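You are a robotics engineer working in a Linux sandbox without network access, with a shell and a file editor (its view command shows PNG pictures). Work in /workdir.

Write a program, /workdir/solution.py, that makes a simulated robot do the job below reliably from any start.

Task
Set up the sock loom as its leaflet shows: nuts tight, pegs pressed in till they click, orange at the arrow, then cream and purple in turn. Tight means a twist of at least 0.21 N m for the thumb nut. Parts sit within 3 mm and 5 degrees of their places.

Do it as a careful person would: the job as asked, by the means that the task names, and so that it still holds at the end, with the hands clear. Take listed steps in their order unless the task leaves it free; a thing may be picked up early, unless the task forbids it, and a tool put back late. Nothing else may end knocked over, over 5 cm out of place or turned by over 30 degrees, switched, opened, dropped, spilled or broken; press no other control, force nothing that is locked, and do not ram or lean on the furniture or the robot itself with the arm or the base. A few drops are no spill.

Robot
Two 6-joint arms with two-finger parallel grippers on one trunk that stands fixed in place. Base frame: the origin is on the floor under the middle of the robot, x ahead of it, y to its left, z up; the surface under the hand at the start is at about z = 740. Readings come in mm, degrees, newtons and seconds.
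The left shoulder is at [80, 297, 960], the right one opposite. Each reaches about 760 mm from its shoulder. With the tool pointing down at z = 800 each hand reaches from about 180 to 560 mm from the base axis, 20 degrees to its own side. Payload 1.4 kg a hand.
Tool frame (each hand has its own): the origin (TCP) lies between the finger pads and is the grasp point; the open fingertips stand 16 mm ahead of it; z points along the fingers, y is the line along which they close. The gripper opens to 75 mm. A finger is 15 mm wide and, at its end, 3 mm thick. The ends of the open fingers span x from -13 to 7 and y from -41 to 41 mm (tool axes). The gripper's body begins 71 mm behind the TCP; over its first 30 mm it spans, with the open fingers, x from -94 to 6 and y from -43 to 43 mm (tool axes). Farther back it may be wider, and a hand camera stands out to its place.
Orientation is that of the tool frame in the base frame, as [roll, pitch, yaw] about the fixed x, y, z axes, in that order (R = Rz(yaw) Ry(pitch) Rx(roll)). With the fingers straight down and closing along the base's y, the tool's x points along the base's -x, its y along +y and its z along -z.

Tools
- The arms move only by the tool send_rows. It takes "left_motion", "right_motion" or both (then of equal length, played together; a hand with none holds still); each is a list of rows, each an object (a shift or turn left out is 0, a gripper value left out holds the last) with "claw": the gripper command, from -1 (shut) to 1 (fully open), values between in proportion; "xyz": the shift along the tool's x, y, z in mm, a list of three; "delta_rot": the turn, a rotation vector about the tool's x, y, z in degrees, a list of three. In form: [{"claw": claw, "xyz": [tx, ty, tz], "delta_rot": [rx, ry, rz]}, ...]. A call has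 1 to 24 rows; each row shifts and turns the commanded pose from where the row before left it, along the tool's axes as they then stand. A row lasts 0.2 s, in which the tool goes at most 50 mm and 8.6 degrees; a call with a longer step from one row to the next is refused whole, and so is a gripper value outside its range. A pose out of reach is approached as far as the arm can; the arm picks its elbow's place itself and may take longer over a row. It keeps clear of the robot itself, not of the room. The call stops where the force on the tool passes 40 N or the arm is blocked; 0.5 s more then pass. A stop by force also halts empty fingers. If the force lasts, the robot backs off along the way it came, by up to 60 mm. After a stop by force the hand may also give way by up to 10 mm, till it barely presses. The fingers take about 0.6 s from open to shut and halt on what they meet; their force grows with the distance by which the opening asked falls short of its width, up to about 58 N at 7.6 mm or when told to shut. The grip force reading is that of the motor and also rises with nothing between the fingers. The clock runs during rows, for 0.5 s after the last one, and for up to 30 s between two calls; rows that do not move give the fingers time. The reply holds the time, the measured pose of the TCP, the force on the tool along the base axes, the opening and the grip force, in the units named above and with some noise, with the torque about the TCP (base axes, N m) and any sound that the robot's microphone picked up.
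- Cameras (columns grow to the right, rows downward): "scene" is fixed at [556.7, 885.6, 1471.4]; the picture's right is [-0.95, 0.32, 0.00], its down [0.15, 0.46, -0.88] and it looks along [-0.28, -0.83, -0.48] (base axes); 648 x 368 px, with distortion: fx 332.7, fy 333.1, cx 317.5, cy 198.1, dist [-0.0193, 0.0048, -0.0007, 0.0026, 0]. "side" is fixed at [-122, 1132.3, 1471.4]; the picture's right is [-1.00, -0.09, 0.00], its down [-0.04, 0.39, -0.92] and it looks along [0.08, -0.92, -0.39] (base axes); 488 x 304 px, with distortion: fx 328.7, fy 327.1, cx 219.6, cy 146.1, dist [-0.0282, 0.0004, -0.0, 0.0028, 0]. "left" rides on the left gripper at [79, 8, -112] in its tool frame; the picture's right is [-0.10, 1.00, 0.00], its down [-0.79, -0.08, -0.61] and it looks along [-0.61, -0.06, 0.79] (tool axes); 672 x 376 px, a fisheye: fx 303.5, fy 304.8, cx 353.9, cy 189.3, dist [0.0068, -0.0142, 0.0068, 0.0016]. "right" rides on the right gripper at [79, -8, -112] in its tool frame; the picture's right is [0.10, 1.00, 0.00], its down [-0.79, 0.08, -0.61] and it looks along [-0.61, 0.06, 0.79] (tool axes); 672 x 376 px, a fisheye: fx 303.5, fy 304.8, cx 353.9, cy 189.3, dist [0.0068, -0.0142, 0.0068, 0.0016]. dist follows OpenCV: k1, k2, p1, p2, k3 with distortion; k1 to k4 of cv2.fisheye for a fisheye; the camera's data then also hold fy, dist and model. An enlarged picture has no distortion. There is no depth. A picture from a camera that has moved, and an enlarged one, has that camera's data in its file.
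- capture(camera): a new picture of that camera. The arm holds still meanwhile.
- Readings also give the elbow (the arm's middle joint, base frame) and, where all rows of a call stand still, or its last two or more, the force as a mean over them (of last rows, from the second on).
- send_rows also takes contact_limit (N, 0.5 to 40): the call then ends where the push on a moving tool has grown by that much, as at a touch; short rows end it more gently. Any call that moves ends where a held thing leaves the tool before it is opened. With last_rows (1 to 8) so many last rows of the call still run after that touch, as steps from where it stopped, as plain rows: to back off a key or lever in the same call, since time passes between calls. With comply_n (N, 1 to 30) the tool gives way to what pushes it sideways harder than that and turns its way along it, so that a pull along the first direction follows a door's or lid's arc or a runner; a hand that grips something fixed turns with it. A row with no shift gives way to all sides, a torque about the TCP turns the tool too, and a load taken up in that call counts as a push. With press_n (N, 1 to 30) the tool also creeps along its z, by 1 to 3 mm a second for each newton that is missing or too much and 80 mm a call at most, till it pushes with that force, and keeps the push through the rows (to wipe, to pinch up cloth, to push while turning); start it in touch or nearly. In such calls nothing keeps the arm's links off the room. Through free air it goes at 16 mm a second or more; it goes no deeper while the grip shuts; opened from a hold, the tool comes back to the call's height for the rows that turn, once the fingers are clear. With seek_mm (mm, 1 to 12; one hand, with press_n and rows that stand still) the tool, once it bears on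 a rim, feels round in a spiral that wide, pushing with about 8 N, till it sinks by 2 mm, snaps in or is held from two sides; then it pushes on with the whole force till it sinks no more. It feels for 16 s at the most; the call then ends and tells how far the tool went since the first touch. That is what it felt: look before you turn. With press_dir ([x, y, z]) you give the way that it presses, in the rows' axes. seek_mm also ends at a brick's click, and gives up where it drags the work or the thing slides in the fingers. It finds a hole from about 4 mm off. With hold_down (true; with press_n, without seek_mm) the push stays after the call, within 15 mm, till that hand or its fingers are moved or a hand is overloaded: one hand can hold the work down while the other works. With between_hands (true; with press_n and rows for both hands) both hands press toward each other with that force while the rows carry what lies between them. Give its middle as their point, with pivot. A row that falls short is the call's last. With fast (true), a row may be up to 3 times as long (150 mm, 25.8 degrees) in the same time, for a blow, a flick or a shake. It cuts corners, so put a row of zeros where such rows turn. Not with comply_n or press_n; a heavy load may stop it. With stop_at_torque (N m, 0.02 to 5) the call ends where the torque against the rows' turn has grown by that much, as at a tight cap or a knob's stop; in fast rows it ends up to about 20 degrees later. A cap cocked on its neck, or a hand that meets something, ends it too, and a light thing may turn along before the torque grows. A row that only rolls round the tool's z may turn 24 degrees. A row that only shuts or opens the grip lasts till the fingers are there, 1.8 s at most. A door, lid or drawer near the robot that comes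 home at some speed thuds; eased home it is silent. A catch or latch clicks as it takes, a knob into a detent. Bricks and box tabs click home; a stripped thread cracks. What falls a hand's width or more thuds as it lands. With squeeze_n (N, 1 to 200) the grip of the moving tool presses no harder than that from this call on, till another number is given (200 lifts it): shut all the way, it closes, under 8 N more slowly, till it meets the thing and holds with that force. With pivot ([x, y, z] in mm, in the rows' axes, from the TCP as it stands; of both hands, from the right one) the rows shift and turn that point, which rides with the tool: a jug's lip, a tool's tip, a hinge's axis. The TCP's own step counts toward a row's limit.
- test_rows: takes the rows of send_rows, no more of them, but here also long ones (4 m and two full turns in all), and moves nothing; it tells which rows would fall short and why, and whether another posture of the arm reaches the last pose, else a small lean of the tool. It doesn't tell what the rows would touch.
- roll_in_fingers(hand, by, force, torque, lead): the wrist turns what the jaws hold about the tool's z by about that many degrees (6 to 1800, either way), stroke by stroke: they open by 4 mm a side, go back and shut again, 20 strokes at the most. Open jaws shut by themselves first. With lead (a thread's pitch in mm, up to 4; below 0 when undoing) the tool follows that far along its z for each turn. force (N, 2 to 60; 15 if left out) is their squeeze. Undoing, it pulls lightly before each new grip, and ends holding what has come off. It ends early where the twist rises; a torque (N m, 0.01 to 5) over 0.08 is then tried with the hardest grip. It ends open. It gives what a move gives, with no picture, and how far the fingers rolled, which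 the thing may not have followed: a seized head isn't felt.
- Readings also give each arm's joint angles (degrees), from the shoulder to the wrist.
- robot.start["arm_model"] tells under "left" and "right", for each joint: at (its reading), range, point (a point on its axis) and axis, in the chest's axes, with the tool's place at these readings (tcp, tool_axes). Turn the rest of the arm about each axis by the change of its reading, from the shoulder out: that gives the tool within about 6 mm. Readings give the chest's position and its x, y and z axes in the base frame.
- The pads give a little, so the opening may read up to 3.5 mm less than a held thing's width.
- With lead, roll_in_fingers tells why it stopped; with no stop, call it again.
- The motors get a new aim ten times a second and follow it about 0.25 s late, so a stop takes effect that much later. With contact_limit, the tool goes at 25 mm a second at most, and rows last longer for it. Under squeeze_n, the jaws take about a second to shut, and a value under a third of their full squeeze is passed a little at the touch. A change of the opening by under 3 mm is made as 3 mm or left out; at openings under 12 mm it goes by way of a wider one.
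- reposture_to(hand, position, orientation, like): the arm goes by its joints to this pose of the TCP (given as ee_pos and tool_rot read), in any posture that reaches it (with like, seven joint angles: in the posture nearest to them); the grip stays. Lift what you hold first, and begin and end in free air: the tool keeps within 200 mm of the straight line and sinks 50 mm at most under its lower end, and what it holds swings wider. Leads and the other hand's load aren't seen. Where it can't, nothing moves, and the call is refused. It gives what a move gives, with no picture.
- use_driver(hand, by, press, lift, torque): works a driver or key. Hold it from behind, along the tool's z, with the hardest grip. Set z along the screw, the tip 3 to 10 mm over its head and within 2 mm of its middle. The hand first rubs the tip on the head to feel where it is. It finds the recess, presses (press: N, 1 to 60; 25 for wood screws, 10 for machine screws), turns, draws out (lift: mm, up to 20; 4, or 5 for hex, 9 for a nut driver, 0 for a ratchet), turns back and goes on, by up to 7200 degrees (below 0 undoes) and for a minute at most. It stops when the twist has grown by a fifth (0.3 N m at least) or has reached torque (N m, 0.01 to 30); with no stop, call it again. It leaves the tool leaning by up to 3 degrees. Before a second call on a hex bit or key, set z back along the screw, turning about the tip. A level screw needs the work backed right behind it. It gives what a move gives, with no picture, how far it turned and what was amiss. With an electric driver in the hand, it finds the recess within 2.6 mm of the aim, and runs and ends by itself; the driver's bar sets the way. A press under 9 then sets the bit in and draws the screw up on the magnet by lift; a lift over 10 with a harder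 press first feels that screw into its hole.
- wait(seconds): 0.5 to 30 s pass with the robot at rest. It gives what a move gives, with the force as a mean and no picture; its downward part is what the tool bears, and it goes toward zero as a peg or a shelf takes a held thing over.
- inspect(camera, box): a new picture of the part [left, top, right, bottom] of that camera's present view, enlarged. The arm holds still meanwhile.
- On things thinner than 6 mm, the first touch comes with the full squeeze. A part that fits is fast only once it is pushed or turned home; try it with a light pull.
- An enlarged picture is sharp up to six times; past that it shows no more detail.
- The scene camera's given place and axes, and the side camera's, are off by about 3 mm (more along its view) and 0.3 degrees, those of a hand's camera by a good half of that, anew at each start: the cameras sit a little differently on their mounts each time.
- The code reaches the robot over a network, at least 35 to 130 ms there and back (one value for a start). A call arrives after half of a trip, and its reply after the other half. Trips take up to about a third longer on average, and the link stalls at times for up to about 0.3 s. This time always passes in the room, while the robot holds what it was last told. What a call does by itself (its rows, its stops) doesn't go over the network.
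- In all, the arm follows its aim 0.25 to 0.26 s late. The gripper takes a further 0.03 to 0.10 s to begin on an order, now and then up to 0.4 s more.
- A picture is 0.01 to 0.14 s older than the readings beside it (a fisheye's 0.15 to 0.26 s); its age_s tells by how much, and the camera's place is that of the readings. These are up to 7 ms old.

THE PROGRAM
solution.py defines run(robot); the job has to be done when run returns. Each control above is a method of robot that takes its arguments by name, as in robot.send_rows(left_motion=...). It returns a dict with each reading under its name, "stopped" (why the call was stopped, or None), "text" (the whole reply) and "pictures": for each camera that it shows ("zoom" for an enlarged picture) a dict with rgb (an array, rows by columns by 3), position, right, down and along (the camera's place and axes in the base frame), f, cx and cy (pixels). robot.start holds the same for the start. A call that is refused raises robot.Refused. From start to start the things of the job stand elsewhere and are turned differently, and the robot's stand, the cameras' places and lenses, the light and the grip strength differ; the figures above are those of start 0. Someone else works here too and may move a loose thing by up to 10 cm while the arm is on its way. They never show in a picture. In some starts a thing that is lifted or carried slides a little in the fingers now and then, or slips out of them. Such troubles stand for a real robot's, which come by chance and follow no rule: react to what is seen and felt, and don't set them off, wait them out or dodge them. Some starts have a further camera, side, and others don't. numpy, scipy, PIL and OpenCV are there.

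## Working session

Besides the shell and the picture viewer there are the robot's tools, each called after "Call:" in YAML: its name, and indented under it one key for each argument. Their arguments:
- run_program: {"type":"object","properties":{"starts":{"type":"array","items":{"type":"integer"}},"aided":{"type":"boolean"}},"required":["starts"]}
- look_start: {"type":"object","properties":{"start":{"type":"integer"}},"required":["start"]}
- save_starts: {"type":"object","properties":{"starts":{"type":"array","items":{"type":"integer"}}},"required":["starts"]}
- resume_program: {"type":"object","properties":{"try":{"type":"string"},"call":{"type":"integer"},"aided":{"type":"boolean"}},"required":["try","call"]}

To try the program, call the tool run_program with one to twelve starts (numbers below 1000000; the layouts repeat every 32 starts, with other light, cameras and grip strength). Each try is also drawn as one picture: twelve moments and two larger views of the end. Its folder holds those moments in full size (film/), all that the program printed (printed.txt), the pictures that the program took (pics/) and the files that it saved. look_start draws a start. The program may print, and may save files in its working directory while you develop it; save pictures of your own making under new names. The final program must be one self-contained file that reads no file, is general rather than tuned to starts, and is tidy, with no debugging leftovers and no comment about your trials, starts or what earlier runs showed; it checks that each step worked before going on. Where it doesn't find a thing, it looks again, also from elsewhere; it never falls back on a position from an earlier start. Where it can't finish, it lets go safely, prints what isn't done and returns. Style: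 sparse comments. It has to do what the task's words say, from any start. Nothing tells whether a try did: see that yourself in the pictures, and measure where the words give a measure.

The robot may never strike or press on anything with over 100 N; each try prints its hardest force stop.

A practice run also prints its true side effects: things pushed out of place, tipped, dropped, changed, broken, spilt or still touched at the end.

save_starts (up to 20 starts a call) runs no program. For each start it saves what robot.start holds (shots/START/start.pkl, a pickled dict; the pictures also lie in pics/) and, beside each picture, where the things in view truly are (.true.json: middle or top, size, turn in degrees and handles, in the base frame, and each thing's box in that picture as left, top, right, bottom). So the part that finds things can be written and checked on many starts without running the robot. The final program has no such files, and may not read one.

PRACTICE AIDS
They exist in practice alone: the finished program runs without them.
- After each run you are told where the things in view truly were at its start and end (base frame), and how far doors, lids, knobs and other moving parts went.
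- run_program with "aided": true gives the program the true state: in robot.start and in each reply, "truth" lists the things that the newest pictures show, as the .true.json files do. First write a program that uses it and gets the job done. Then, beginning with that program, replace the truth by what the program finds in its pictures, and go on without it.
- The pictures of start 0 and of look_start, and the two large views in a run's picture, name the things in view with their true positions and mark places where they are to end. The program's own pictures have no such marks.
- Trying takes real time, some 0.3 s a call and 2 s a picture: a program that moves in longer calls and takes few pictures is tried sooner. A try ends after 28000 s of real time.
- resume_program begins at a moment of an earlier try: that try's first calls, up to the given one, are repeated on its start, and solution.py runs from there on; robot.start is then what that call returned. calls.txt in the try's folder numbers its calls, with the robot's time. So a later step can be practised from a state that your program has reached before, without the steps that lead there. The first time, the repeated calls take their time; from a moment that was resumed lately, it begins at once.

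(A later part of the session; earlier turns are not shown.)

```bash
cd /workdir && cat src/e_arm.py
```

```text
# ---------------------------------------------------------------- arms

BAND = np.array([0.45, 1.2, 1.05, 0.9, 1.0, 0.8])
LAG = np.array([0.42, 0.07, 0.05, 0.06, 0.17, 0.12])
STIFFNESS = np.array([80.0, 80, 80, 10, 10, 10])
JITTER = np.array([0.1, 0.13, 0.13, 0.13, 0.15, 0.15])
SLOP = np.array([0.07, 0.05, 0.05, 0.08, 0.12, 0.15])
SUBSETS = np.array([[k >> j & 1 for j in range(6)] for k in range(1, 64)], bool)
WIDE = (170, 20, 540, 300)
CLEAR_FIT = 0.7
PARK = np.array([-25.0, -8, 100, 72, 90, 0])


def to_rows(p, R, goals):
    """Rows through the goal poses, and where they end; the robot rounds rows, so each makes up for the one before."""
    rows = []
    for goal_p, goal_R in zip(*goals):
        shift, turn = np.round((goal_p - p) @ R, 1), np.round(np.degrees(logm(R.T @ goal_R)), 2)
        p, R = p + R @ shift, R @ expm(np.radians(turn))
        rows.append({'xyz': shift.tolist(), 'delta_rot': turn.tolist()})
    return rows, (p, R)


class Arm:
    """One arm: learns its own errors from pictures, and leads each joint's command by its friction band."""

    def __init__(self, robot, hand, things):
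        self.robot, self.hand, self.things = robot, hand, things
        self.errors, self.cov = np.zeros(len(ERROR_SD)), np.diag(ERROR_SD ** 2)
        self.slop = np.zeros(6)
        self.edge = np.array([-BAND, BAND]) * (1 + LAG)
        self.mount = camera_mount(hand)
        self.cmd, self.held, self.heard, self.tint = None, None, '', np.zeros(2)
        self.daring = 0.0
        self.read(robot.start, True)

    def listen(self, reply):
        self.heard += ' '.join(line for line in reply['text'].split('\n') if 'heard' in line)
        return reply

    def read(self, reply, halted=False):
        h = self.hand
        q = ik(h, np.array(reply[h + '_ee_pos']), Rotation.from_euler('xyz', reply[h + '_tool_rot'], degrees=True).as_matrix())
        coarse = np.delete(np.array(reply[h + '_joint angles'], float), 2)
        self.motor = q if np.all(np.abs(q - coarse) < 0.5) else coarse
        if halted:
            self.cmd, self.aim = self.motor, fk(h, self.motor)
        self.q = self.motor + LAG * np.clip(self.motor - self.cmd, -BAND, BAND)
        self.opening, self.twist = reply[h + '_width'], reply[h + '_torque'][2]
        self.listen(reply)

    def pose(self, q=None):
        return true_pose(self.hand, (self.q if q is None else q) + self.slop, self.errors)

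    def joints(self, p, R):
        q = np.broadcast_to(self.q, np.shape(p)[:-1] + (6,))
        for _ in range(5):
            (true_p, true_R), (read_p, read_R) = self.pose(q), fk(self.hand, q)
            turn = read_R @ np.swapaxes(true_R, -1, -2)
            q = ik(self.hand, read_p + apply(turn, p - true_p), turn @ R)
        return q

    def base(self):
        return foot(self.hand) + self.errors[ORIGIN] - LOOM_GUESS

    def margin(self, q):
        return np.minimum((q - Q_LO) * [1, 1, 0.5, 1, 1, 1], Q_HI - q).min(-1)

    def clearance(self, p, R, opening=None):
        P = place(p, R, hand_points(self.opening if opening is None else opening))
        trunk = box_gap(P - self.base() + foot(self.hand), TRUNK)
        return np.min([box_gap(P, GROUND), box_gap(P, BACKDROP) - 8, trunk - 4, bead_gap(P, self.things)], 0).min(-1)

    def leeway(self, q, opening):
        """How far the hand, as the joints read it, is from where the robot shuns its own plate."""
        p, R = fk(self.hand, q)
        gap, near = np.full(len(q), 40.0), p[:, 0] < 350
        P = place(p[near], R[near], hand_points(np.broadcast_to(opening, len(q))[near]))
        gap[near] = box_gap(P, TRUNK + [0, 9, -12, 12, 12]).min(-1)
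        return gap

    def load_clearance(self, p, R):
        if self.held is None:
            return np.full(np.shape(p)[:-1], np.inf)
        spheres = self.held.beads()
        P = place(p, R, spheres[:, :3])
        return (np.minimum(box_gap(P, np.vstack([GROUND, BACKDROP])), bead_gap(P, self.things)) - spheres[:, 3]).min(-1)

    # -- moving

    def sync(self):
        """Makes the commanded pose the measured one, unless the robot refuses that."""
        p, R = fk(self.hand, self.motor)
        angles = Rotation.from_matrix(R).as_euler('xyz', degrees=True)
        with contextlib.suppress(self.robot.Refused):
            reply = self.robot.reposture_to(hand=self.hand, position=p.tolist(), orientation=angles.tolist())
            self.cmd, self.aim = self.motor, (p, R)
            self.read(reply)

    def play(self, commands, rest=3, claw=None, learn=False, slack=7, **options):
        commands = np.vstack([self.cmd, commands])
        fine, before = [], self.q
        for a, b in zip(commands, commands[1:]):
            P, R = fk(self.hand, np.linspace(a, b, 9))
            shift, turn = norm(np.diff(P, axis=0), axis=1), np.degrees(norm(logm(R[1:] @ R[:-1].transpose(0, 2, 1)), axis=1))
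            pace = max(8 * shift.max() / (30 if self.held else 42), turn.max(), np.abs(b - a).max() / 12)
            fine += list(np.linspace(a, b, int(pace) + 2)[1:])
        fine = np.array(fine + [commands[-1]] * rest)
        for part in np.split(fine, range(24, len(fine), 24)):
            rows, aim = to_rows(*self.aim, fk(self.hand, part))
            if claw is not None:
                rows[0]['claw'], claw = float(np.clip(claw / 37.5 - 1, -1, 1)), None
            reply = self.robot.send_rows(**{self.hand + '_motion': rows}, **options)
            self.cmd, self.aim = part[-1], aim
            self.read(reply, bool(reply['stopped']))
            if reply['stopped'] or 'out of reach' in reply['text']:
                self.sync()
                raise Trouble(reply['stopped'] or 'the pose is out of reach')
        lead, moved = self.cmd - self.q, self.q - before
        if np.abs(lead).max() > slack:
            self.sync()
            raise Trouble('the arm fell short of its aim')
        for edge, way in zip(self.edge, (-1, 1)):
            free = (moved * way > 0.25) & (lead * way > 0.4 * BAND) & (lead * way < 2 * BAND)
            edge += 0.3 * learn * free * (lead - edge)

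    def follow(self, path, strain=0.0, **options):
        lead, last, commands = np.clip(self.cmd - self.q, *1.3 * self.edge), self.q, []
        for q, extra in zip(path, np.broadcast_to(strain, np.shape(path))):
            moving = np.abs(q - last) > 0.15
            lead = np.where(moving, np.where(q > last, self.edge[1], self.edge[0]), lead)
            last = np.where(moving, q, last)
            commands.append(np.clip(last + lead + extra, Q_LO - [0, 0, 3, 0, 0, 0], Q_HI))
        self.play(commands, learn=not np.any(strain), **options)

    def line(self, p, R=None, step=15, **options):
        p0, R0 = self.pose()
        turn = np.zeros(3) if R is None else logm(R0.T @ R)
        count = int(max(norm(p - p0) / step, np.degrees(norm(turn)) / 6)) + 1
        t = np.arange(1, count + 1)[:, None] / count
        self.follow(self.joints(p0 + (p - p0) * t, R0 @ expm(turn * t)), **options)

    def raised(self, q, height):
        p, R = self.pose(q)
        up = self.joints(p + height * UP, R)
        return up if self.margin(up) > 0 else q - np.array([0, 1, 0, -0.4, 0, 0]) * height / 7

    def travel(self, goal, **options):
        """Goes to these joint angles on the lowest way that keeps the hand and its load clear."""
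        def room(path):
            p, R = self.pose(path)
            return np.min([self.clearance(p, R), self.load_clearance(p, R), self.leeway(path, self.opening) + 6], 0)

        best, t = None, np.linspace(0, 1, 16)[:, None]
        ends = np.minimum(room(np.array([self.q, goal])), 14)
        for first, second in ((0, 0), (25, 0), (0, 25), (25, 25), (60, 25), (25, 60), (60, 60), (110, 110), (170, 170)):
            way = [self.q, self.raised(self.q, first), self.raised(goal, second), goal]
            path = np.vstack([a + (b - a) * t for a, b in zip(way, way[1:])])
            wanted = np.minimum(14, (ends - 2 + 0.8 * norm(path[:, None] - [self.q, goal], axis=2)).min(1))
            spare = (room(path) - wanted).min()
            if best is None or spare > best[0]:
                best = spare, [q for q, used in zip(way[1:], (first, second, True)) if used]
            if spare > 0:
                break
        self.follow(best[1], **options)

    def miss(self, p, R, point):
        now_p, now_R = self.pose()
        return np.r_[p + R @ point - now_p - now_R @ point, np.degrees(logm(R @ now_R.T))]

    def settle(self, p, R, point=np.zeros(3), tol=0.8, weights=(1, 1, 1, 0.4, 0.4, 0.4), tries=6):
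        """Nudges as few joints as will do until the tool's point is within tol of its goal."""
        weights = np.array(weights, float)
        for _ in range(tries):
            miss = self.miss(p, R, point) * weights
            if norm(miss[:3]) < tol and norm(miss[3:]) < 1.5 * tol:
                break
            P, A = self.pose(self.q + 0.1 * np.eye(7, 6, -1))
            P = P + A @ point
            J = np.hstack([P[1:] - P[0], np.degrees(logm(A[1:] @ A[0].T))]).T * 10 * weights[:, None]
            B = J * SUBSETS[:, None]
            back = B.transpose(0, 2, 1)
            steps = apply(np.linalg.inv(back @ B + 0.01 * np.eye(6)), back @ miss)
            lead = self.cmd - self.q
            taut = lead * np.sign(steps) > 0.55 * BAND
            scatter = ((B * (JITTER * np.where(taut, 1.0, 1.5))[:, None]) ** 2).sum((1, 2))
            cost = ((miss - steps @ J.T) ** 2).sum(1) + scatter
            k = cost.argmin()
            if cost[k] > miss @ miss:
                break
            edge = np.where(steps[k] > 0, self.edge[1], self.edge[0])
            edge = np.where(taut[k], np.where(np.abs(steps[k]) < 0.6, lead, (lead + edge) / 2), edge).clip(*1.3 * self.edge)
            count = int(np.abs(J @ steps[k])[:3].max() / 6) + 1
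            t = np.arange(1, count + 1)[:, None] / count
            self.play(np.where(SUBSETS[k], self.q + edge + steps[k] * t, self.cmd), rest=2, learn=True)
        return self.miss(p, R, point)

    def strain(self, point, force, torque=np.zeros(3)):
        """How far the commands must lead the joints for the tool's point to bear this force and torque."""
        p, R, pivots, axes, _ = chain(self.hand, self.motor)
        moments = [a @ (np.cross(p + R @ point - at, force) / 1000 + torque) for at, a in zip(pivots, axes)]
        return np.degrees(np.array(moments) / STIFFNESS)

    def push(self, point, force, sway=0.0):
        """Presses the tool's point down, if asked with a torque that goes once round to rock what it holds."""
        def with_friction(lead):
            return lead + np.clip(lead / 0.5, -1, 1) * BAND

        torques = rot('z', np.arange(0, 361, 45)) @ [sway, 0, 0] if sway else []
        rocking = [with_friction(self.strain(point, np.zeros(3), torque)) for torque in torques] + [np.zeros(6)]
        self.play(self.motor + with_friction(self.strain(point, -force * UP)) + rocking, rest=2, slack=40)

    def rise(self, height, step=6):
        self.line(self.pose()[0] + height * UP, step=step)

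    def grip(self, opening, squeeze=200):
        self.play([self.cmd], rest=1, claw=opening, squeeze_n=squeeze)

    def tip(self):
        p, R = self.pose()
        return p + R @ self.held.foot()

    def upright(self, R):
        """The orientation nearest to R in which the held thing's axis is vertical."""
        axis = R @ self.held.R[:, 2]
        return expm(unit(np.cross(axis, UP) + 1e-9) * np.arccos(min(axis[2], 1.0))) @ R

    # -- looking

    def picture(self, box):
        reply = self.listen(self.robot.inspect(camera=self.hand, box=[int(v) for v in box]))
        return View(reply['pictures']['zoom'], self.mount, self.opening)

    def look(self):
        view = self.picture(WIDE)
        self.locate(view)
        self.tint = view.balance(self.tint)
        return view

    def zoom(self, points, pad=12):
        """An enlarged view of these points of the scene, placed as the last look placed the arm."""
        p, R = self.pose()
        lens = self.robot.start['pictures'][self.hand]
        X = ((points - p) @ R - self.mount[0]) @ self.mount[1]
        off = norm(X[:, :2], axis=1, keepdims=True) + 1e-9
        uv = X[:, :2] / off * np.arctan2(off, X[:, 2:]) * lens['f'] + [lens['cx'], lens['cy']]
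        half = np.maximum(np.ptp(uv, axis=0) / 2 + pad * lens['f'] / X[:, 2].min(), (50, 40))
        middle = (uv.min(0) + uv.max(0)) / 2
        box = np.clip(np.r_[middle - half, middle + half], 0, lens['rgb'].shape[1::-1] * 2)
        view = self.picture(box.astype(int))
        view.pos, view.axes = p + R @ self.mount[0], R @ self.mount[1]
        view.balance(self.tint)
        return view

    def measure(self, swings=(0,), depth_sd=0.2, view=None):
        """Finds how the held thing lies in the fingers, trying it swung by these angles about the closing line."""
        (p, R), held = self.pose(), self.held
        sides = np.radians((0, 7, -7) if len(swings) > 1 and held.kind == 'peg' else (0,))
        guesses = [held.moved(held.p, expm(np.cross(held.R[:, 2], [0, side, 0])) @ held.R).swung(swing).carried(p, R)
                   for swing in swings for side in sides]
        view = view or self.zoom(np.vstack([guess.beads()[:, :3] for guess in guesses]), 14)
        sight = unit(held.p - self.mount[0])
        shifts = R @ (2 * np.eye(3) + (depth_sd - 2) * np.outer(sight, sight))
        turns = R * ((4, 12, 4) if held.kind == 'peg' else (2, 4, 2))
        fits = [trace(view, guess, shifts, turns, (5, 3, 1.5, 0.8, 0.5, 0.4)) for guess in guesses]
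        found = max(fits, key=lambda t: t.score - 0.1 * norm(t.R[:, 2] - R @ held.R[:, 2]))
        if found.score > CLEAR_FIT:
            self.held = found.within(p, R)
        return found.score

    def locate(self, view):
        """Places the view by the kit's holes and corrects the arm's errors with it (iterated Kalman update)."""
        count = len(self.errors)
        prior = np.r_[self.errors, np.zeros(6)]
        cov = np.diag(np.r_[np.zeros(count), SLOP ** 2])
        cov[:count, :count] = self.cov + np.diag(BOARD_DRIFT ** 2)

        def linearise(x):
            X = x + 0.01 * np.eye(count + 7, count + 6, -1)
            p, R = true_pose(self.hand, self.q + X[:, count:], X[:, :count])
            pos, axes = p + R @ self.mount[0], R @ self.mount[1]
            view.pos, view.axes = pos[0], axes[0]
            return np.hstack([pos[1:] - pos[0], logm(axes[1:] @ axes[0].T)]).T / 0.01

        G, x = linearise(prior), prior
        spots, post = dark_spots(view), G @ cov @ G.T
        score, pairs = match_holes(view, 2 * post, spots)
        if len(spots) >= 5 and 2 * len(pairs) < len(spots):
            shoved = cov + np.diag(np.r_[40 * BOARD_DRIFT, np.zeros(6)] ** 2)
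            other = match_holes(view, G @ shoved @ G.T, spots)
            if other[0] > score + 15 and len(other[1]) >= 5:
                cov, (score, pairs) = shoved, other
        seen, holes = np.array(pairs if score > 12 else [], int).reshape(-1, 2).T
        for reach in (0, 0, 0, 0, 4, 2.5, 1.2, 0.8):
            J, r = hole_misfit(view, spots[seen, :2], HOLES[holes])
            Je, re = edge_misfit(view, post, reach) if reach else (J[:0], r[:0])
            C, d, step = G @ cov @ G.T, G @ (x - prior), np.zeros(6)
            for width in (2 * reach, reach, reach / 2, 0):
                weight = 1 / (1 + ((re - Je @ step) / max(width, 0.6)) ** 2) ** 2
                A, b = J.T @ J + Je.T * weight @ Je, J.T @ r + Je.T * weight @ re
                pull = np.linalg.solve(np.eye(6) + A @ C, b + A @ d)
                step = C @ pull - d
            x, gain = prior + cov @ G.T @ pull, np.linalg.solve(np.eye(6) + A @ C, A)
            post, shrink = C - C @ gain @ C, cov @ G.T @ gain @ G @ cov
            G = linearise(x)
        view.holes, view.edges, view.cov = len(holes), int(weight.sum()), post
        self.errors, self.slop, self.cov = x[:count], x[count:], (cov - (shrink + shrink.T) / 2)[:count, :count]

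    def align_camera(self, views):
        """Finds where the camera sits on its mount from the outline of the open fingers, which all views share."""
        slopes = [np.hypot(*np.gradient(np.log(view.rgb + 14).mean(2))) * 2 for view in views]
        edges = np.median([slope / (slope + 0.2) for slope in slopes], 0).astype(np.float32)
        side = np.vstack([np.linspace(a, b, 8)[1:-1] for a, b in zip(FINGER_OUTLINE, FINGER_OUTLINE[1:])]) + [0, self.opening / 2, 0]
        points, view, shift = np.vstack([side, side * [1, -1, 1]]), views[0], np.zeros(3)
        view.pos, view.axes = self.mount
        for step in (1.2, 0.4, 0.12):
            trials = shift + step * np.stack(grid(*[range(-4, 5)] * 3), -1)
            shift = trials[sample(edges, view.project(points - trials[:, None])).mean(1).argmax()]
        self.mount = self.mount[0] + shift, self.mount[1]
        self.errors[AT_TOOL] -= shift

    def viewpoint(self, target, distance, rng):
        yaw, lean, side = grid(np.arange(-135, 136, 15), np.arange(-24, 49, 8), (-30, -15, 0, 15, 30))
        R = tool(yaw, lean, side)
        sight = unit([-0.3, 0, 1])
        p = target - R @ (self.mount[0] + distance * sight)
        q = self.joints(p, R)
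        slant = np.degrees(np.arccos(-(R @ sight)[:, 2]))
        cost = slant + 0.1 * np.abs(q - self.q).max(1) + 0.2 * np.abs(side) + rng.uniform(0, 5, len(q))
        order = [k for k in np.argsort(cost) if self.margin(q[k]) > 4][:150]
        clear = np.nonzero(self.clearance(p[order], R[order]) > 16)[0] if order else []
        return q[order[clear[0]]] if len(clear) else None

    def calibrate(self):
        s = SIDE[self.hand]
        views = []
        for x, y in ((-70, 190), (-70, 110), (-130, 220), (-30, 260), (-130, 120)):
            self.line(np.array([x, s * y, 950.0]), tool(0, 10), step=40)
            views.append(self.look())
            if views[-1].holes >= 7:
                break
        else:
            raise Trouble('the loom is not to be seen')
        for (x, y, z), yaw, lean, side in (((-40, 130, 880), -40, 25, 0), ((-70, 260, 870), 10, 10, 15), ((-10, 240, 870), 60, 30, -10)):
            q = self.joints(np.array([x, s * y, z], float), tool(s * yaw, lean, s * side))
            self.travel(np.clip(q, Q_LO + [0, 0, 15, 3, 3, 3], Q_HI - 3))
            views.append(self.look())
        self.align_camera(views)
```

```bash
cd /workdir && cat src/f_plan.py
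```

```text
# ---------------------------------------------------------------- planning

LEANS = np.arange(-45.0, 66, 5)
PEG_LEANS = np.arange(-5.0, 51, 5)
PEG_PAD = np.array([0.0, 0, 9])
HOVER, HOVER_OPENING = 34.0, 48.0
WALLS = np.array([edge for box in RACKS + RAILS[:1] + [MAT] for edge in list(rim(*box))[::3]
                  if min(floor_at(edge[:3] - 2 * edge[3:] + d * np.cross(UP, edge[3:])) for d in (-12, 12)) == box[4]
                  and floor_at(edge[:3] + 3 * edge[3:]) < box[4] - 10 and on_table(edge[:3], 20)])
Grasp = namedtuple('Grasp', 'p R flush opening width by_head cost')


def penalty(value, bad, good):
    return np.where(value < bad, np.inf, 10 * ramp(value, good, bad) ** 2)


def effort(arm, p, R, opening, lifts=(4, 12, 26), stretch=1.3):
    """The cost of lowering the hand to each of these poses; endless where it is out of reach or blocked."""
    cost, gap, opening = np.full(len(p), np.inf), np.full(len(p), np.inf), np.broadcast_to(opening, len(p))
    ok = np.nonzero(norm((p - apply(R, TCP) - arm.base())[:, :2], axis=1) < 620)[0]
    if len(ok):
        q, high = arm.joints(p[ok], R[ok]), arm.joints(p[ok] + HOVER * UP, R[ok])
        margin = np.minimum(arm.margin(q), arm.margin(high) + 3)
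        cost[ok] = np.maximum(penalty(margin, 2, 12), stretch * penalty(q[:, 2] + 2 * arm.daring, 36, 82))
        ok, q, high = (v[np.isfinite(cost[ok])] for v in (ok, q, high))
        gap[ok] = np.minimum(arm.leeway(q, opening[ok]), arm.leeway(high, np.maximum(opening[ok], HOVER_OPENING)))
    for lift in (None,) + lifts:
        ok = np.nonzero(np.isfinite(cost) & (gap > 0.3))[0]
        for k in np.split(ok, range(150, len(ok), 150)) if len(ok) else ():
            found = arm.clearance(p[k] + (lift or 0) * UP, R[k], opening[k]) + arm.daring
            gap[k] = np.minimum(gap[k], 3.5 + 2 * found if lift is None else found)
    return cost + penalty(gap, 0.3, 4.5)


def pad_point(lean, height, shift=0.0):
    """The spot on the pads that lies this high above the fingertips' lowest corner."""
    x = np.interp(lean, (-45, 0, 45), (-6, -0.5, 1.9)) + shift
    a = np.radians(lean)
    return np.stack([x, 0 * x, 16 - (height - np.where(lean > 0, 6 - x, x + 7) * np.abs(np.sin(a))) / np.cos(a)], -1)


def swing(held):
    """The lean of the tool at which the held peg hangs straight down."""
    return np.degrees(np.arctan2(-held.R[0, 2], -held.R[2, 2]))


def grasps(thing, direct):
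    """Ways to take the thing: those from which it can be fitted, or all. It turns flush with the pads as they shut."""
    frame, centre, around, twists = thing.R, thing.p, range(-180, 180, 15), (-35, -20, 0, 20, 35)
    if thing.standing():
        rows = [grid([0], around, [0], PEG_LEANS, [0], (23, 31), [8], [0], [13.3])]
    elif thing.kind == 'peg':
        across = unit(np.cross(thing.R[:, 2], UP))
        frame = np.array([-thing.R[:, 2], across, np.cross(across, thing.R[:, 2])]).T
        rows = [grid([0], (0, 180), [0], LEANS, (-10, 0, 10), (20, 27), (5.8, 4.4), [0], [13.3])]
        if not direct:
            rows += [grid([along], [yaw], twists, LEANS[1::2], (-18, 0, 18), (19, 26, 38), (6, 4.4), [0], [10.5])
                     for along, yaw in ((16, 0), (21, 180))]
            rows += [grid([19.8], (90, -90), [0], LEANS, [0], (59, 67), (6, 4.4), (-3, 0, 3), [51.2])]
    elif thing.kind == 'bridge':
        centre = thing.at(0, 0, -6)
        rows = [grid((-6, 4, 14, 24), (0, 180), [0], LEANS, [0], (51, 60), (4.5, 3), [0], [42.6])]
        if not direct:
            rows += [grid((-10, 5, 20, 35, 50), (0, 180), twists, LEANS[1::2], [0], (51, 60, 75), (4.5, 3), [0], [42.6]),
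                     grid((-10, 20, 50), (0, 180), twists, LEANS[1::2], (-9, 9), (51, 60, 72), (7, 5.5), [0], [42.6])]
    else:
        centre = thing.at(0, 0, -5)
        rows = [grid([0], around, [0], LEANS[4:-2], [0], (36, 45), [6.5], [0], [26.8])]
    along, yaw, twist, lean, side, opening, height, shift, width = np.hstack(rows)
    R, flush = frame @ tool(yaw + twist, lean, side), frame @ tool(yaw, lean, side * (thing.kind == 'peg'))
    pad = pad_point(lean, height - opening / 2 * np.abs(np.sin(np.radians(side))), shift)
    if thing.standing():
        pad[:] = PEG_PAD
    cost = ((lean - 10) / 25) ** 2 + 0.25 * np.abs(side) + 1.5 * (np.minimum(height.max(), 6) - height).clip(0) + (twist / 12) ** 2
    p = centre + along[:, None] * frame[:, 0] - apply(R, pad)
    return Grasp(p, R, flush, opening, width, width == 13.3, cost + 0.4 * np.abs(shift))


def some(grasp, which):
    return Grasp(*(values[which] for values in grasp))


def apart(grasp, p, R):
    """How unlike the pose each grasp is; 1 is about 10 mm or 10 degrees."""
    return norm(grasp.p - p, axis=-1) / 10 + norm(grasp.R - R, axis=(-2, -1)) * 4


def in_hand(thing, grasp):
    turn = grasp.R @ grasp.flush.T
    middle = grasp.p + grasp.R @ PEG_PAD
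    return thing.moved(middle + turn @ (thing.p - middle), turn @ thing.R).within(grasp.p, grasp.R)


def lever(R, head):
    """How far a peg held by its head stands out sideways from the wrist."""
    return norm(apply(R, TCP + head + 74 * UP)[..., :2], axis=-1)


def insertions(arm, holes, head, leans):
    """Costs and yaws, by hole and lean, of pressing in a peg held by its head; a long lever strains the wrist."""
    k, lean, off = grid(range(len(holes)), leans, range(-60, 61, 12))
    hole = np.array(holes)[k.astype(int)]
    yaw = heading(hole - arm.base()) + off
    R = tool(yaw, lean)
    cost = effort(arm, hole - PEG_COLLAR * UP - apply(R, head), R, 25, (0, 14)) + (lever(R, head) / 55) ** 2 + (off / 40) ** 2
    cost, yaw = (v.reshape(len(holes), len(leans), -1) for v in (cost + penalty(lean, -12, 10), yaw))
    return cost.min(2), np.take_along_axis(yaw, cost.argmin(2)[..., None], 2)[..., 0]


def swipe_costs(costs):
    """Costs by lean where the lean comes from a swipe, and so is some degrees off."""
    padded = np.pad(costs, 1, constant_values=np.inf)
    return costs + 0.5 * np.minimum(np.maximum(padded[:-2], padded[2:]) - np.minimum(costs, 99), 12).clip(0)


def seatings(kind, stud):
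    """Poses, with costs, in which a bridge or nut may be set onto a stud."""
    if kind == 'bridge':
        return [(stud - 14 * UP + 0.38 * tilt * UP, rot('y', -tilt) @ rot('z', -90 * np.sign(stud[1])), 0.8 * tilt) for tilt in (0, 3, 6, 9)]
    return [(stud + 7 * UP, rot('z', yaw), 0.0) for yaw in range(0, 360, 30)]


def fitter(arm, colour, places):
    """Gives the function that tells the cost of getting a thing from each grasp into the best of these places."""
    def rigid(thing, grasp):
        costs = []
        for p, R, cost in (seating for stud in places for seating in seatings(thing.kind, stud)):
            turn = R @ thing.R.T
            costs.append(cost + effort(arm, p + (grasp.p - thing.p) @ turn.T, turn @ grasp.R, grasp.opening, (4, 14)))
        return np.min(costs, 0)

    def swung(thing, grasp):
        way = -thing.R[:, 2] @ grasp.R
        b = np.degrees(np.arctan2(way[:, 0], way[:, 2]))
        as_is = np.interp(b, PEG_LEANS, by_lean.clip(0, 999), 999, 999)
        swiped = (swipe_costs(by_lean) + 4 + (np.abs(b[:, None] - PEG_LEANS) / 50) ** 2).min(1)
        return np.minimum(np.where(as_is < 99, as_is, np.inf), swiped + penalty(np.minimum(b + 100, 112 - b), 0, 30))

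    if colour not in PEG_COLOURS:
        return rigid
    by_lean = insertions(arm, places, PEG_PAD, PEG_LEANS)[0].min(0)
    return swung


def strokes(arm, top):
    """The longest run of hand poses in which the arm can turn a nut clockwise, and the pads' spot on it."""
    best, yaws = (0, None, None), heading(top - arm.base()) + np.arange(110, -111, -10)
    for lean in range(0, 41, 5):
        R, pad = tool(yaws, lean), pad_point(lean, 6.5)
        fine = np.r_[False, effort(arm, top - 5 * UP - R @ pad, R, 42, (4,), 0.7) < 6, False]
        for start, end in np.nonzero(np.diff(fine))[0].reshape(-1, 2):
            merit = min(end - start - 1, 18) * (1 - lean / 70)
            if merit > best[0]:
                best = merit, R[start:end], pad
    return best


def plan_swipe(arm, goal):
    """A path on which a wall swings the lightly held peg towards the goal lean; returns it with the swing it gives."""
    b = swing(arm.held)
    s = np.sign(goal - b)
    k, lean = grid(range(len(WALLS)), np.arange(-60, 66, 5))
    first, last = s * (lean - b), np.maximum(s * (lean - goal), -22)
    k, lean, first, last = (v[(first < 56) & (first > last + 2) & (first > -10)] for v in (k.astype(int), lean, first, last))
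    tip, out = WALLS[k, :3] - 8 * UP, WALLS[k, 3:]
    R = tool(heading(-s * out), lean)

    def hand(angle, pick=slice(None)):
        a = np.radians(angle)[:, None]
        off = np.where(a > 0, 4 * np.cos(a), 4 / np.cos(a) - 7 * np.tan(a))
        return tip[pick] + (off - PEG_TIP * np.sin(a)) * out[pick] - PEG_TIP * np.cos(a) * UP - R[pick] @ arm.held.p

    room = np.min([bead_gap(tip + d * out + 0.6 * d * UP, arm.things) for d in (4, 16, 28)], 0)
    cost = penalty(room, 9, 16) + (first.clip(30) - 30) ** 2 / 120 + 0.25 * (last - s * (lean - goal)) + (last.clip(None, 0) / 14) ** 2
    cost += 3 * (tip[:, 2] < MAT_Z) + norm(tip - arm.pose()[0], axis=1) / 150
    for p in (hand(first) + 7 * out, hand(last), hand((first + last) / 2)):
        ok = np.isfinite(cost)
        cost[ok] += effort(arm, p[ok], R[ok], 26, (0,)) / 2
    if not np.isfinite(cost).any():
        raise Trouble('no wall is in reach to swing the peg against')
    k = cost.argmin()
    angles = np.linspace(first[k], last[k], int((first[k] - last[k]) / 5) + 2)
    return hand(angles, k), R[k], out[k], lean[k] - s * last[k] - b


def resting(held, by_head):
    """An orientation of the tool for laying the thing down, and the thing's pose in the hand once it lies."""
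    if held.kind != 'peg':
        return held.R.T, held
    if abs(held.R[1, 2]) > 0.7:
        return tool(0, 20), held
    b = swing(held)
    way = 1 if b < 5 else -1
    lean = b + 90 * way
    if by_head:
        lean = np.clip(15, *sorted((lean, b + 45 * way)))
    return tool(0, lean), held.swung(lean - 90 * way - b)


def rests(arm, held, by_head, opening):
    """Free spots on the mat where the arm can lay down what it holds: costs, hand poses and the thing as it lies."""
    R, held = resting(held, by_head)
    spots = np.vstack([np.stack(grid(range(-175, -79, 24), range(-216, 217, 27), [MAT_Z]), -1),
                       np.stack(grid((-150, -100, -50, 0), (-375, 375), [MAT_Z]), -1),
                       np.stack(grid([95], range(-216, 217, 54), [MAT_Z]), -1)])
    k, yaw = grid(range(len(spots)), range(0, 360, 20))
    R = rot('z', yaw) @ R
    p = spots[k.astype(int)] - apply(R, held.middle())
    spheres = held.beads()
    P = place(p, R, spheres[:, :3])
    lift = np.maximum(MAT_Z + 0.3 - (P[..., 2] - spheres[:, 3]).min(1), MAT_Z + 0.8 - place(p, R, hand_points(opening))[..., 2].min(1))
    p, P = p + lift[:, None] * UP, P + lift[:, None, None] * UP
    room = (np.minimum(box_gap(P, GROUND[2:]), bead_gap(P, arm.things)) - spheres[:, 3]).min(1)
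    room = np.minimum(room, np.minimum(P[..., 0].min(1) - MAT[0], MAT[3] - np.abs(P[..., 1]).max(1)))
    cost = penalty(room, 5, 20) / 2
    ok = np.isfinite(cost)
    cost[ok] += effort(arm, p[ok], R[ok], opening)
    return cost, p, R, held
```

```bash
cd /workdir && sed -n 1,300p src/g_job.py
```

```text
# ---------------------------------------------------------------- the job

PEG_HOLES = np.vstack([RAIL_HOLES, (0, 119, RAIL_Z), (0, -119, RAIL_Z)])
PLACES = {'brown': STUDS, 'brass': STUDS, 'orange': PEG_HOLES[[0]], 'purple': PEG_HOLES[[2, 4, 6, 7, 9, 11, 13]],
          'cream': PEG_HOLES[[1, 3, 5, 8, 10, 12, 14, 15]]}
NAMES = {'brown': 'bridge', 'brass': 'thumb nut', 'orange': 'orange peg', 'purple': 'purple peg', 'cream': 'cream peg'}
HOVER = 34.0
STROKE_STEP = 7.5
END_ON = -36.0  # the swing at which a held peg hides behind its head
NUT_TOP = RAIL_Z + 15
TIGHT = 0.38  # N m over the free-running twist, with a margin for the joints' friction


def part(hole):
    """Which part a peg hole is in: 0 for the rails, 1 or -1 for a bridge."""
    return int(np.sign(hole[1])) if abs(hole[0]) < 10 else 0


def nearest(places, point):
    return min(places, key=lambda place: norm((place - point)[:2]))


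def in_loom(peg):
    tip = peg.foot()
    return peg.standing() and norm((nearest(PEG_HOLES, tip) - tip)[:2]) < 9 and tip[2] < RAIL_Z


class Job:
    def __init__(self, robot):
        self.things = [peg_in(hole, None, 0.0) for hole in RACK_HOLES]
        self.arms = [Arm(robot, hand, self.things) for hand in SIDE]
        self.arm = self.arms[1]
        self.rng = np.random.default_rng(0)
        self.troubles = Trouble, robot.Refused
        self.failed, self.tight, self.presses, self.unclicked = [], [], [], []
        self.grasp, self.relays, self.fitters = None, 0, {}

    def use(self, arm):
        if arm is not self.arm:
            self.arm.travel(PARK)
            self.arm, arm.cov = arm, arm.cov + np.diag(4 * BOARD_DRIFT) ** 2

    def loose(self, colour):
        return [t for t in self.things if t.colour == colour and not t.fixed]

    def open_places(self, colour):
        fitted = [t.p for t in self.things if t.fixed and t.colour == colour]
        return [place for place in PLACES[colour] if all(norm((place - p)[:2]) > 6 for p in fitted)]

    def places_for(self, thing):
        """Pegs that look alike click either in the rails or in a bridge, so each tries the rails first."""
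        places = self.open_places(thing.colour)
        if thing.kind != 'peg':
            return places
        untried = [hole for hole in places if part(hole) not in thing.refused] or places
        return [hole for hole in untried if not part(hole)] or untried

    def fix(self, thing):
        thing.fixed = True
        self.things.append(thing)

    def forget(self, gone):
        self.things[:] = [t for t in self.things if t not in gone]

    # -- knowing where things are

    def observe(self):
        view = self.arm.look()
        if norm(np.sqrt(np.diag(view.cov)[:3])) < 8:
            self.note_standing(view)
            self.note_lying(view)
        return view

    def note_standing(self, view):
        sites = [(hole, None) for hole in RACK_HOLES] + [(hole, c) for c in PEG_COLOURS for hole in self.open_places(c)]
        for hole, due in sites:
            if unit(view.pos - hole)[2] < 0.6 or not view.sees(hole + lathe((0, 7))).all():
                continue
            there = [t for t in self.things if t.standing() and norm((t.p - hole)[:2]) < 5]
            if hole_shade(view, hole, np.eye(3), 4.2) < 0.6:
                self.forget(there)
            elif view.sees(hole + 44 * UP) and (there or due):
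                peg = standing_peg(view, hole)
                if due and peg.colour == due:
                    peg = max((fit(view, peg_in(hole + z * UP, due), (1, 1, 2), (2, 2, 2), (2.5, 1.5, 1, 0.8)) for z in (0, 6)),
                              key=lambda t: t.score)
                if peg.score > max([t.score for t in there], default=0.7) and due in (None, peg.colour):
                    peg.refused = sum((t.refused for t in there), ())
                    self.forget(there)
                    self.things.append(peg)

    def note_lying(self, view):
        lying = [t for t in self.things if not t.fixed and not t.standing()]
        shown = {t: view.sees(t.beads()[:, :3]).mean() * (unit(view.pos - t.p)[2] > 0.6) for t in lying}
        raised = [t for t in self.things if t not in lying and t.colour]
        if self.arm.held:
            raised.append(self.arm.held.carried(*self.arm.pose()))
        screens = view.project(np.vstack([STUDS] + [t.beads()[:, :3] for t in raised]))

        def screened(thing, reach):
            return norm(screens - view.project(thing.middle()), axis=1).min() < reach * view.scale(thing.middle())

        missing = [t for t in lying if shown[t] == 1 and not screened(t, 25)]
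        for thing in lying_things(view, [t for t in lying if shown[t] > 0.7]):
            rivals = [t for t in self.things if t in lying and overlap(t, thing) > 5]
            same = any(alike(t, thing) for t in rivals)
            if screened(thing, 7):
                continue
            missing = [t for t in missing if t not in rivals]
            if same or all(thing.score > t.score - 0.05 or shown[t] == 1 and norm(t.middle() - thing.middle()) > 7 for t in rivals):
                thing.refused = sum((t.refused for t in rivals if t.colour == thing.colour), ())
                self.forget(rivals)
                self.things.append(thing)
        self.forget(missing)

    def scan(self, targets, distance=310):
        views = []
        for target in targets:
            patch = target + np.stack(grid((-55, 0, 55), (-55, 0, 55), [0]), -1)
            if views and np.any([v.sees(patch) & (unit(v.pos - patch)[:, 2] > 0.8) for v in views], 0).all():
                continue
            arms = sorted(self.arms, key=lambda arm: norm((arm.base() - target)[:2]) - 170 * (arm is self.arm))
            for arm, away in itertools.product(arms, (distance, 0.8 * distance)):
                q = arm.viewpoint(target, away, self.rng)
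                if q is not None:
                    self.use(arm)
                    arm.travel(q)
                    views.append(self.observe())
                    break
        return views

    def survey(self, side, distance=310):
        self.scan([np.array([x, side * y, 757.0]) + self.rng.uniform(-1, 1, 3) * [310 - distance, 310 - distance, 0] / 2
                   for y in (400, 290, 180, 60) for x in (-165, -50, 75)], distance)

    def search(self, near):
        offsets = [(0, 0, 0), (-75, -75, 0), (75, -75, 0), (75, 75, 0), (-75, 75, 0)]
        self.scan(np.clip(near + np.array(offsets), (-190, -440, 757), (110, 410, 757)), 280)

    # -- choosing

    def fitting(self, arm, thing):
        key = arm.hand, thing.colour, thing.refused
        if key not in self.fitters:
            self.fitters[key] = fitter(arm, thing.colour, self.places_for(thing))
        return self.fitters[key]

    def choose(self, arm, thing, direct, like=None, limit=np.inf):
        """The cheapest grasp from which the thing can be fitted directly, or else just moved."""
        grasp = grasps(thing, direct)
        grasp = some(grasp, grasp.cost < limit)
        cost = grasp.cost + sum(7 * np.exp(-(apart(grasp, p, R) / 2) ** 2) for hand, p, R in self.failed if hand == arm.hand)
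        cost = cost + effort(arm, grasp.p, grasp.R, grasp.opening)
        if thing.kind == 'peg' and in_loom(thing):
            cost = cost + (lever(grasp.R, PEG_PAD) / 35) ** 2
        elif direct and np.isfinite(cost).any():
            ok = np.argsort(cost)[:min(np.isfinite(cost).sum(), 250)]
            cost, rest = np.full(len(cost), np.inf), cost[ok] + self.fitting(arm, thing)(thing, some(grasp, ok))
            cost[ok] = rest
        stay = 0 if like is None else 4 * apart(grasp, like.p, like.R)
        return some(grasp._replace(cost=cost), (cost + stay).argmin())

    def best_rest(self, arm, held, grasp):
        """Where to lay the thing down so that one of the arms can fit it from there."""
        cost, p, R, lying = rests(arm, held, grasp.by_head, grasp.opening)
        middle = np.mean([other.base()[1] for other in self.arms])
        best = np.inf, None, None, None
        for k in np.argsort(cost + 2.5 * self.rng.gumbel(size=len(cost)))[:50]:
            if cost[k] < best[0]:
                there = lying.carried(p[k], R[k])
                onward = min(self.choose(other, there, True, limit=1.5).cost for other in self.arms)
                total = cost[k] + min(onward, 60 + abs(there.p[1] - middle) / 20)
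                best = min(best, (total, p[k], R[k], lying), key=lambda option: option[0])
        return best

    def advance(self, colour):
        """Fits one thing of this colour, or brings one to where it can be fitted from."""
        self.fitters.clear()
        things = [t for t in self.loose(colour) if in_loom(t)] or self.loose(colour)
        ways = [(self.choose(arm, t, True), arm, t) for t in things for arm in self.arms]
        ways.sort(key=lambda way: way[0].cost + (way[1] is not self.arm) - 5 * min(way[2].score, 0.8) - 5 * bool(way[2].refused))
        for grasp, arm, thing in ways:
            cost, direct = grasp.cost, True
            for carrier in self.arms if cost > 22 and not in_loom(thing) else ():
                carry = self.choose(carrier, thing, False)
                if carry.cost + 12 < cost:
                    total = carry.cost + self.best_rest(carrier, in_hand(thing, carry), carry)[0] + 6 + 5 * self.relays
                    if total < cost:
                        cost, grasp, arm, direct = total, carry, carrier, False
            if np.isfinite(cost):
                break
        else:
            raise Trouble('no %s can be taken' % NAMES[colour])
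        self.take(arm, thing, grasp, direct)
        self.relays = 0 if direct else self.relays + 1
        if in_loom(thing):
            arm.heard = ''
            arm.grip(0)
            if self.seat(nearest(PEG_HOLES, thing.p)):
                return
        arm.rise(14, step=4)
        arm.rise(16)
        if not direct:
            self.lay()
        elif thing.kind == 'peg':
            self.fit_peg()
        else:
            self.fit_on_stud()

    # -- handling

    def take(self, arm, thing, grasp, direct):
        self.use(arm)
        for _ in range(4):
            self.grasp = grasp
            if abs(arm.opening - max(grasp.opening, 48)) > 3:
                arm.grip(max(grasp.opening, 48))
            arm.travel(arm.joints(grasp.p + HOVER * UP, grasp.R))
            self.observe()
            near = [t for t in self.loose(thing.colour) if norm(t.middle() - thing.middle()) < 25 and in_loom(t) == in_loom(thing)]
            if not near:
                raise Trouble('the %s is not where it was' % NAMES[thing.colour])
            thing = min(near, key=lambda t: norm(t.middle() - thing.middle()))
            grasp = self.choose(arm, thing, direct, grasp)
            if not np.isfinite(grasp.cost):
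                raise Trouble('the %s cannot be taken as planned' % NAMES[thing.colour])
            if apart(grasp, self.grasp.p, self.grasp.R) < 1.6:
                break
        else:
            raise Trouble('no steady plan for the grasp')
        self.grasp = grasp
        arm.line(grasp.p + 17 * UP, grasp.R, step=8, claw=grasp.opening)
        arm.settle(grasp.p + 17 * UP, grasp.R, PEG_PAD, tol=1.0, tries=3)
        arm.line(grasp.p + 0.7 * UP, grasp.R, step=2.5)
        if norm(arm.settle(grasp.p, grasp.R, PEG_PAD, tol=0.9, tries=3)[:3]) > 3.5:
            raise Trouble('the fingers do not get down')
        p, R = arm.pose()
        arm.grip(0, 25)
        if not 7 < arm.opening < grasp.opening - 3:
            raise Trouble('the fingers did not shut on the %s' % NAMES[thing.colour])
        self.forget([thing])
        arm.held = in_hand(thing, grasp._replace(p=p, R=R))

    def check_load(self, depth_sd=0.2):
        arm = self.arm
        swings = range(-45, 46, 15) if arm.held.kind == 'peg' else (-14, 0, 14)
        if arm.measure(depth_sd=depth_sd) < 0.85 and arm.measure(swings, 2.0) < CLEAR_FIT:
            raise Trouble('the %s is not to be made out in the fingers' % NAMES[arm.held.colour])

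    def release(self, opening):
        self.arm.held = None
        self.arm.grip(opening)
        self.arm.rise(HOVER)

    def lay(self):
        arm = self.arm
        cost, p, R, lying = self.best_rest(arm, arm.held, self.grasp)
        if not np.isfinite(cost):
            raise Trouble('there is no room to lay it down')
        turn = logm(arm.held.R @ lying.R.T)
        path = np.array([p + R @ (lying.foot() - lying.moved(lying.p, expm(turn * t) @ lying.R).foot()) for t in np.linspace(1, 0, 10)])
        arm.travel(arm.joints(path[0] + 20 * UP, R))
        self.observe()
        arm.line(path[0] + 8 * UP, R, step=6)
        if norm(turn) > 0.03:
            arm.grip(0, 8)
        arm.line(path[0] + UP, R, step=2.5)
        arm.follow(arm.joints(path + 0.7 * UP, np.broadcast_to(R, (len(path), 3, 3))))
        self.things.append(lying.carried(*arm.pose()))
        self.release(self.grasp.opening)
        self.observe()

    def swipe(self, goal):
        arm = self.arm
        path, R, out, gain = plan_swipe(arm, goal)
        arm.travel(arm.joints(path[0] + 7 * out + 16 * UP, R))
        self.observe()
        arm.grip(0, 5)
        arm.line(path[0] + 7 * out + UP, R, step=3)
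        arm.settle(path[0] + 7 * out, R, PEG_PAD, tol=1.0, tries=2)
        path = np.vstack([path[0] + 3 * out, path])
        ahead = np.outer(np.linspace(0, 3, len(path)).clip(0, 1), arm.strain(arm.held.foot(), -0.6 * out))
        arm.follow(arm.joints(path, np.broadcast_to(R, (len(path), 3, 3))), ahead)
        arm.settle(path[-1], R, PEG_PAD, tol=1.2, tries=2)
        arm.line(path[-1] + 5 * out, R, step=3)
        arm.grip(0)
        arm.held = arm.held.swung(gain)
        arm.rise(25)
        found = arm.measure(np.linspace(-gain, 15 * np.sign(gain), 7), 2.0) > CLEAR_FIT
        if not found or swing(arm.held) < -22:
            arm.held = arm.held.swung(END_ON - swing(arm.held) if gain > 0 else 0)
            raise Trouble('the peg is not to be made out in the fingers')

    def aim(self, last):
        """Swings the peg until a hole can take it; gives that hole and the hand's yaw, or None if none is in reach."""
        arm, holes = self.arm, self.places_for(self.arm.held)
        for swipes in range(5):
            cost, yaw = insertions(arm, holes, arm.held.p, [swing(arm.held)])
            swiped = swipe_costs(insertions(arm, holes, arm.held.p, PEG_LEANS)[0].min(0))
            if cost.min() < swiped.min() + 3 + 2 * swipes or not np.isfinite(swiped.min()) or swipes == 4:
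```

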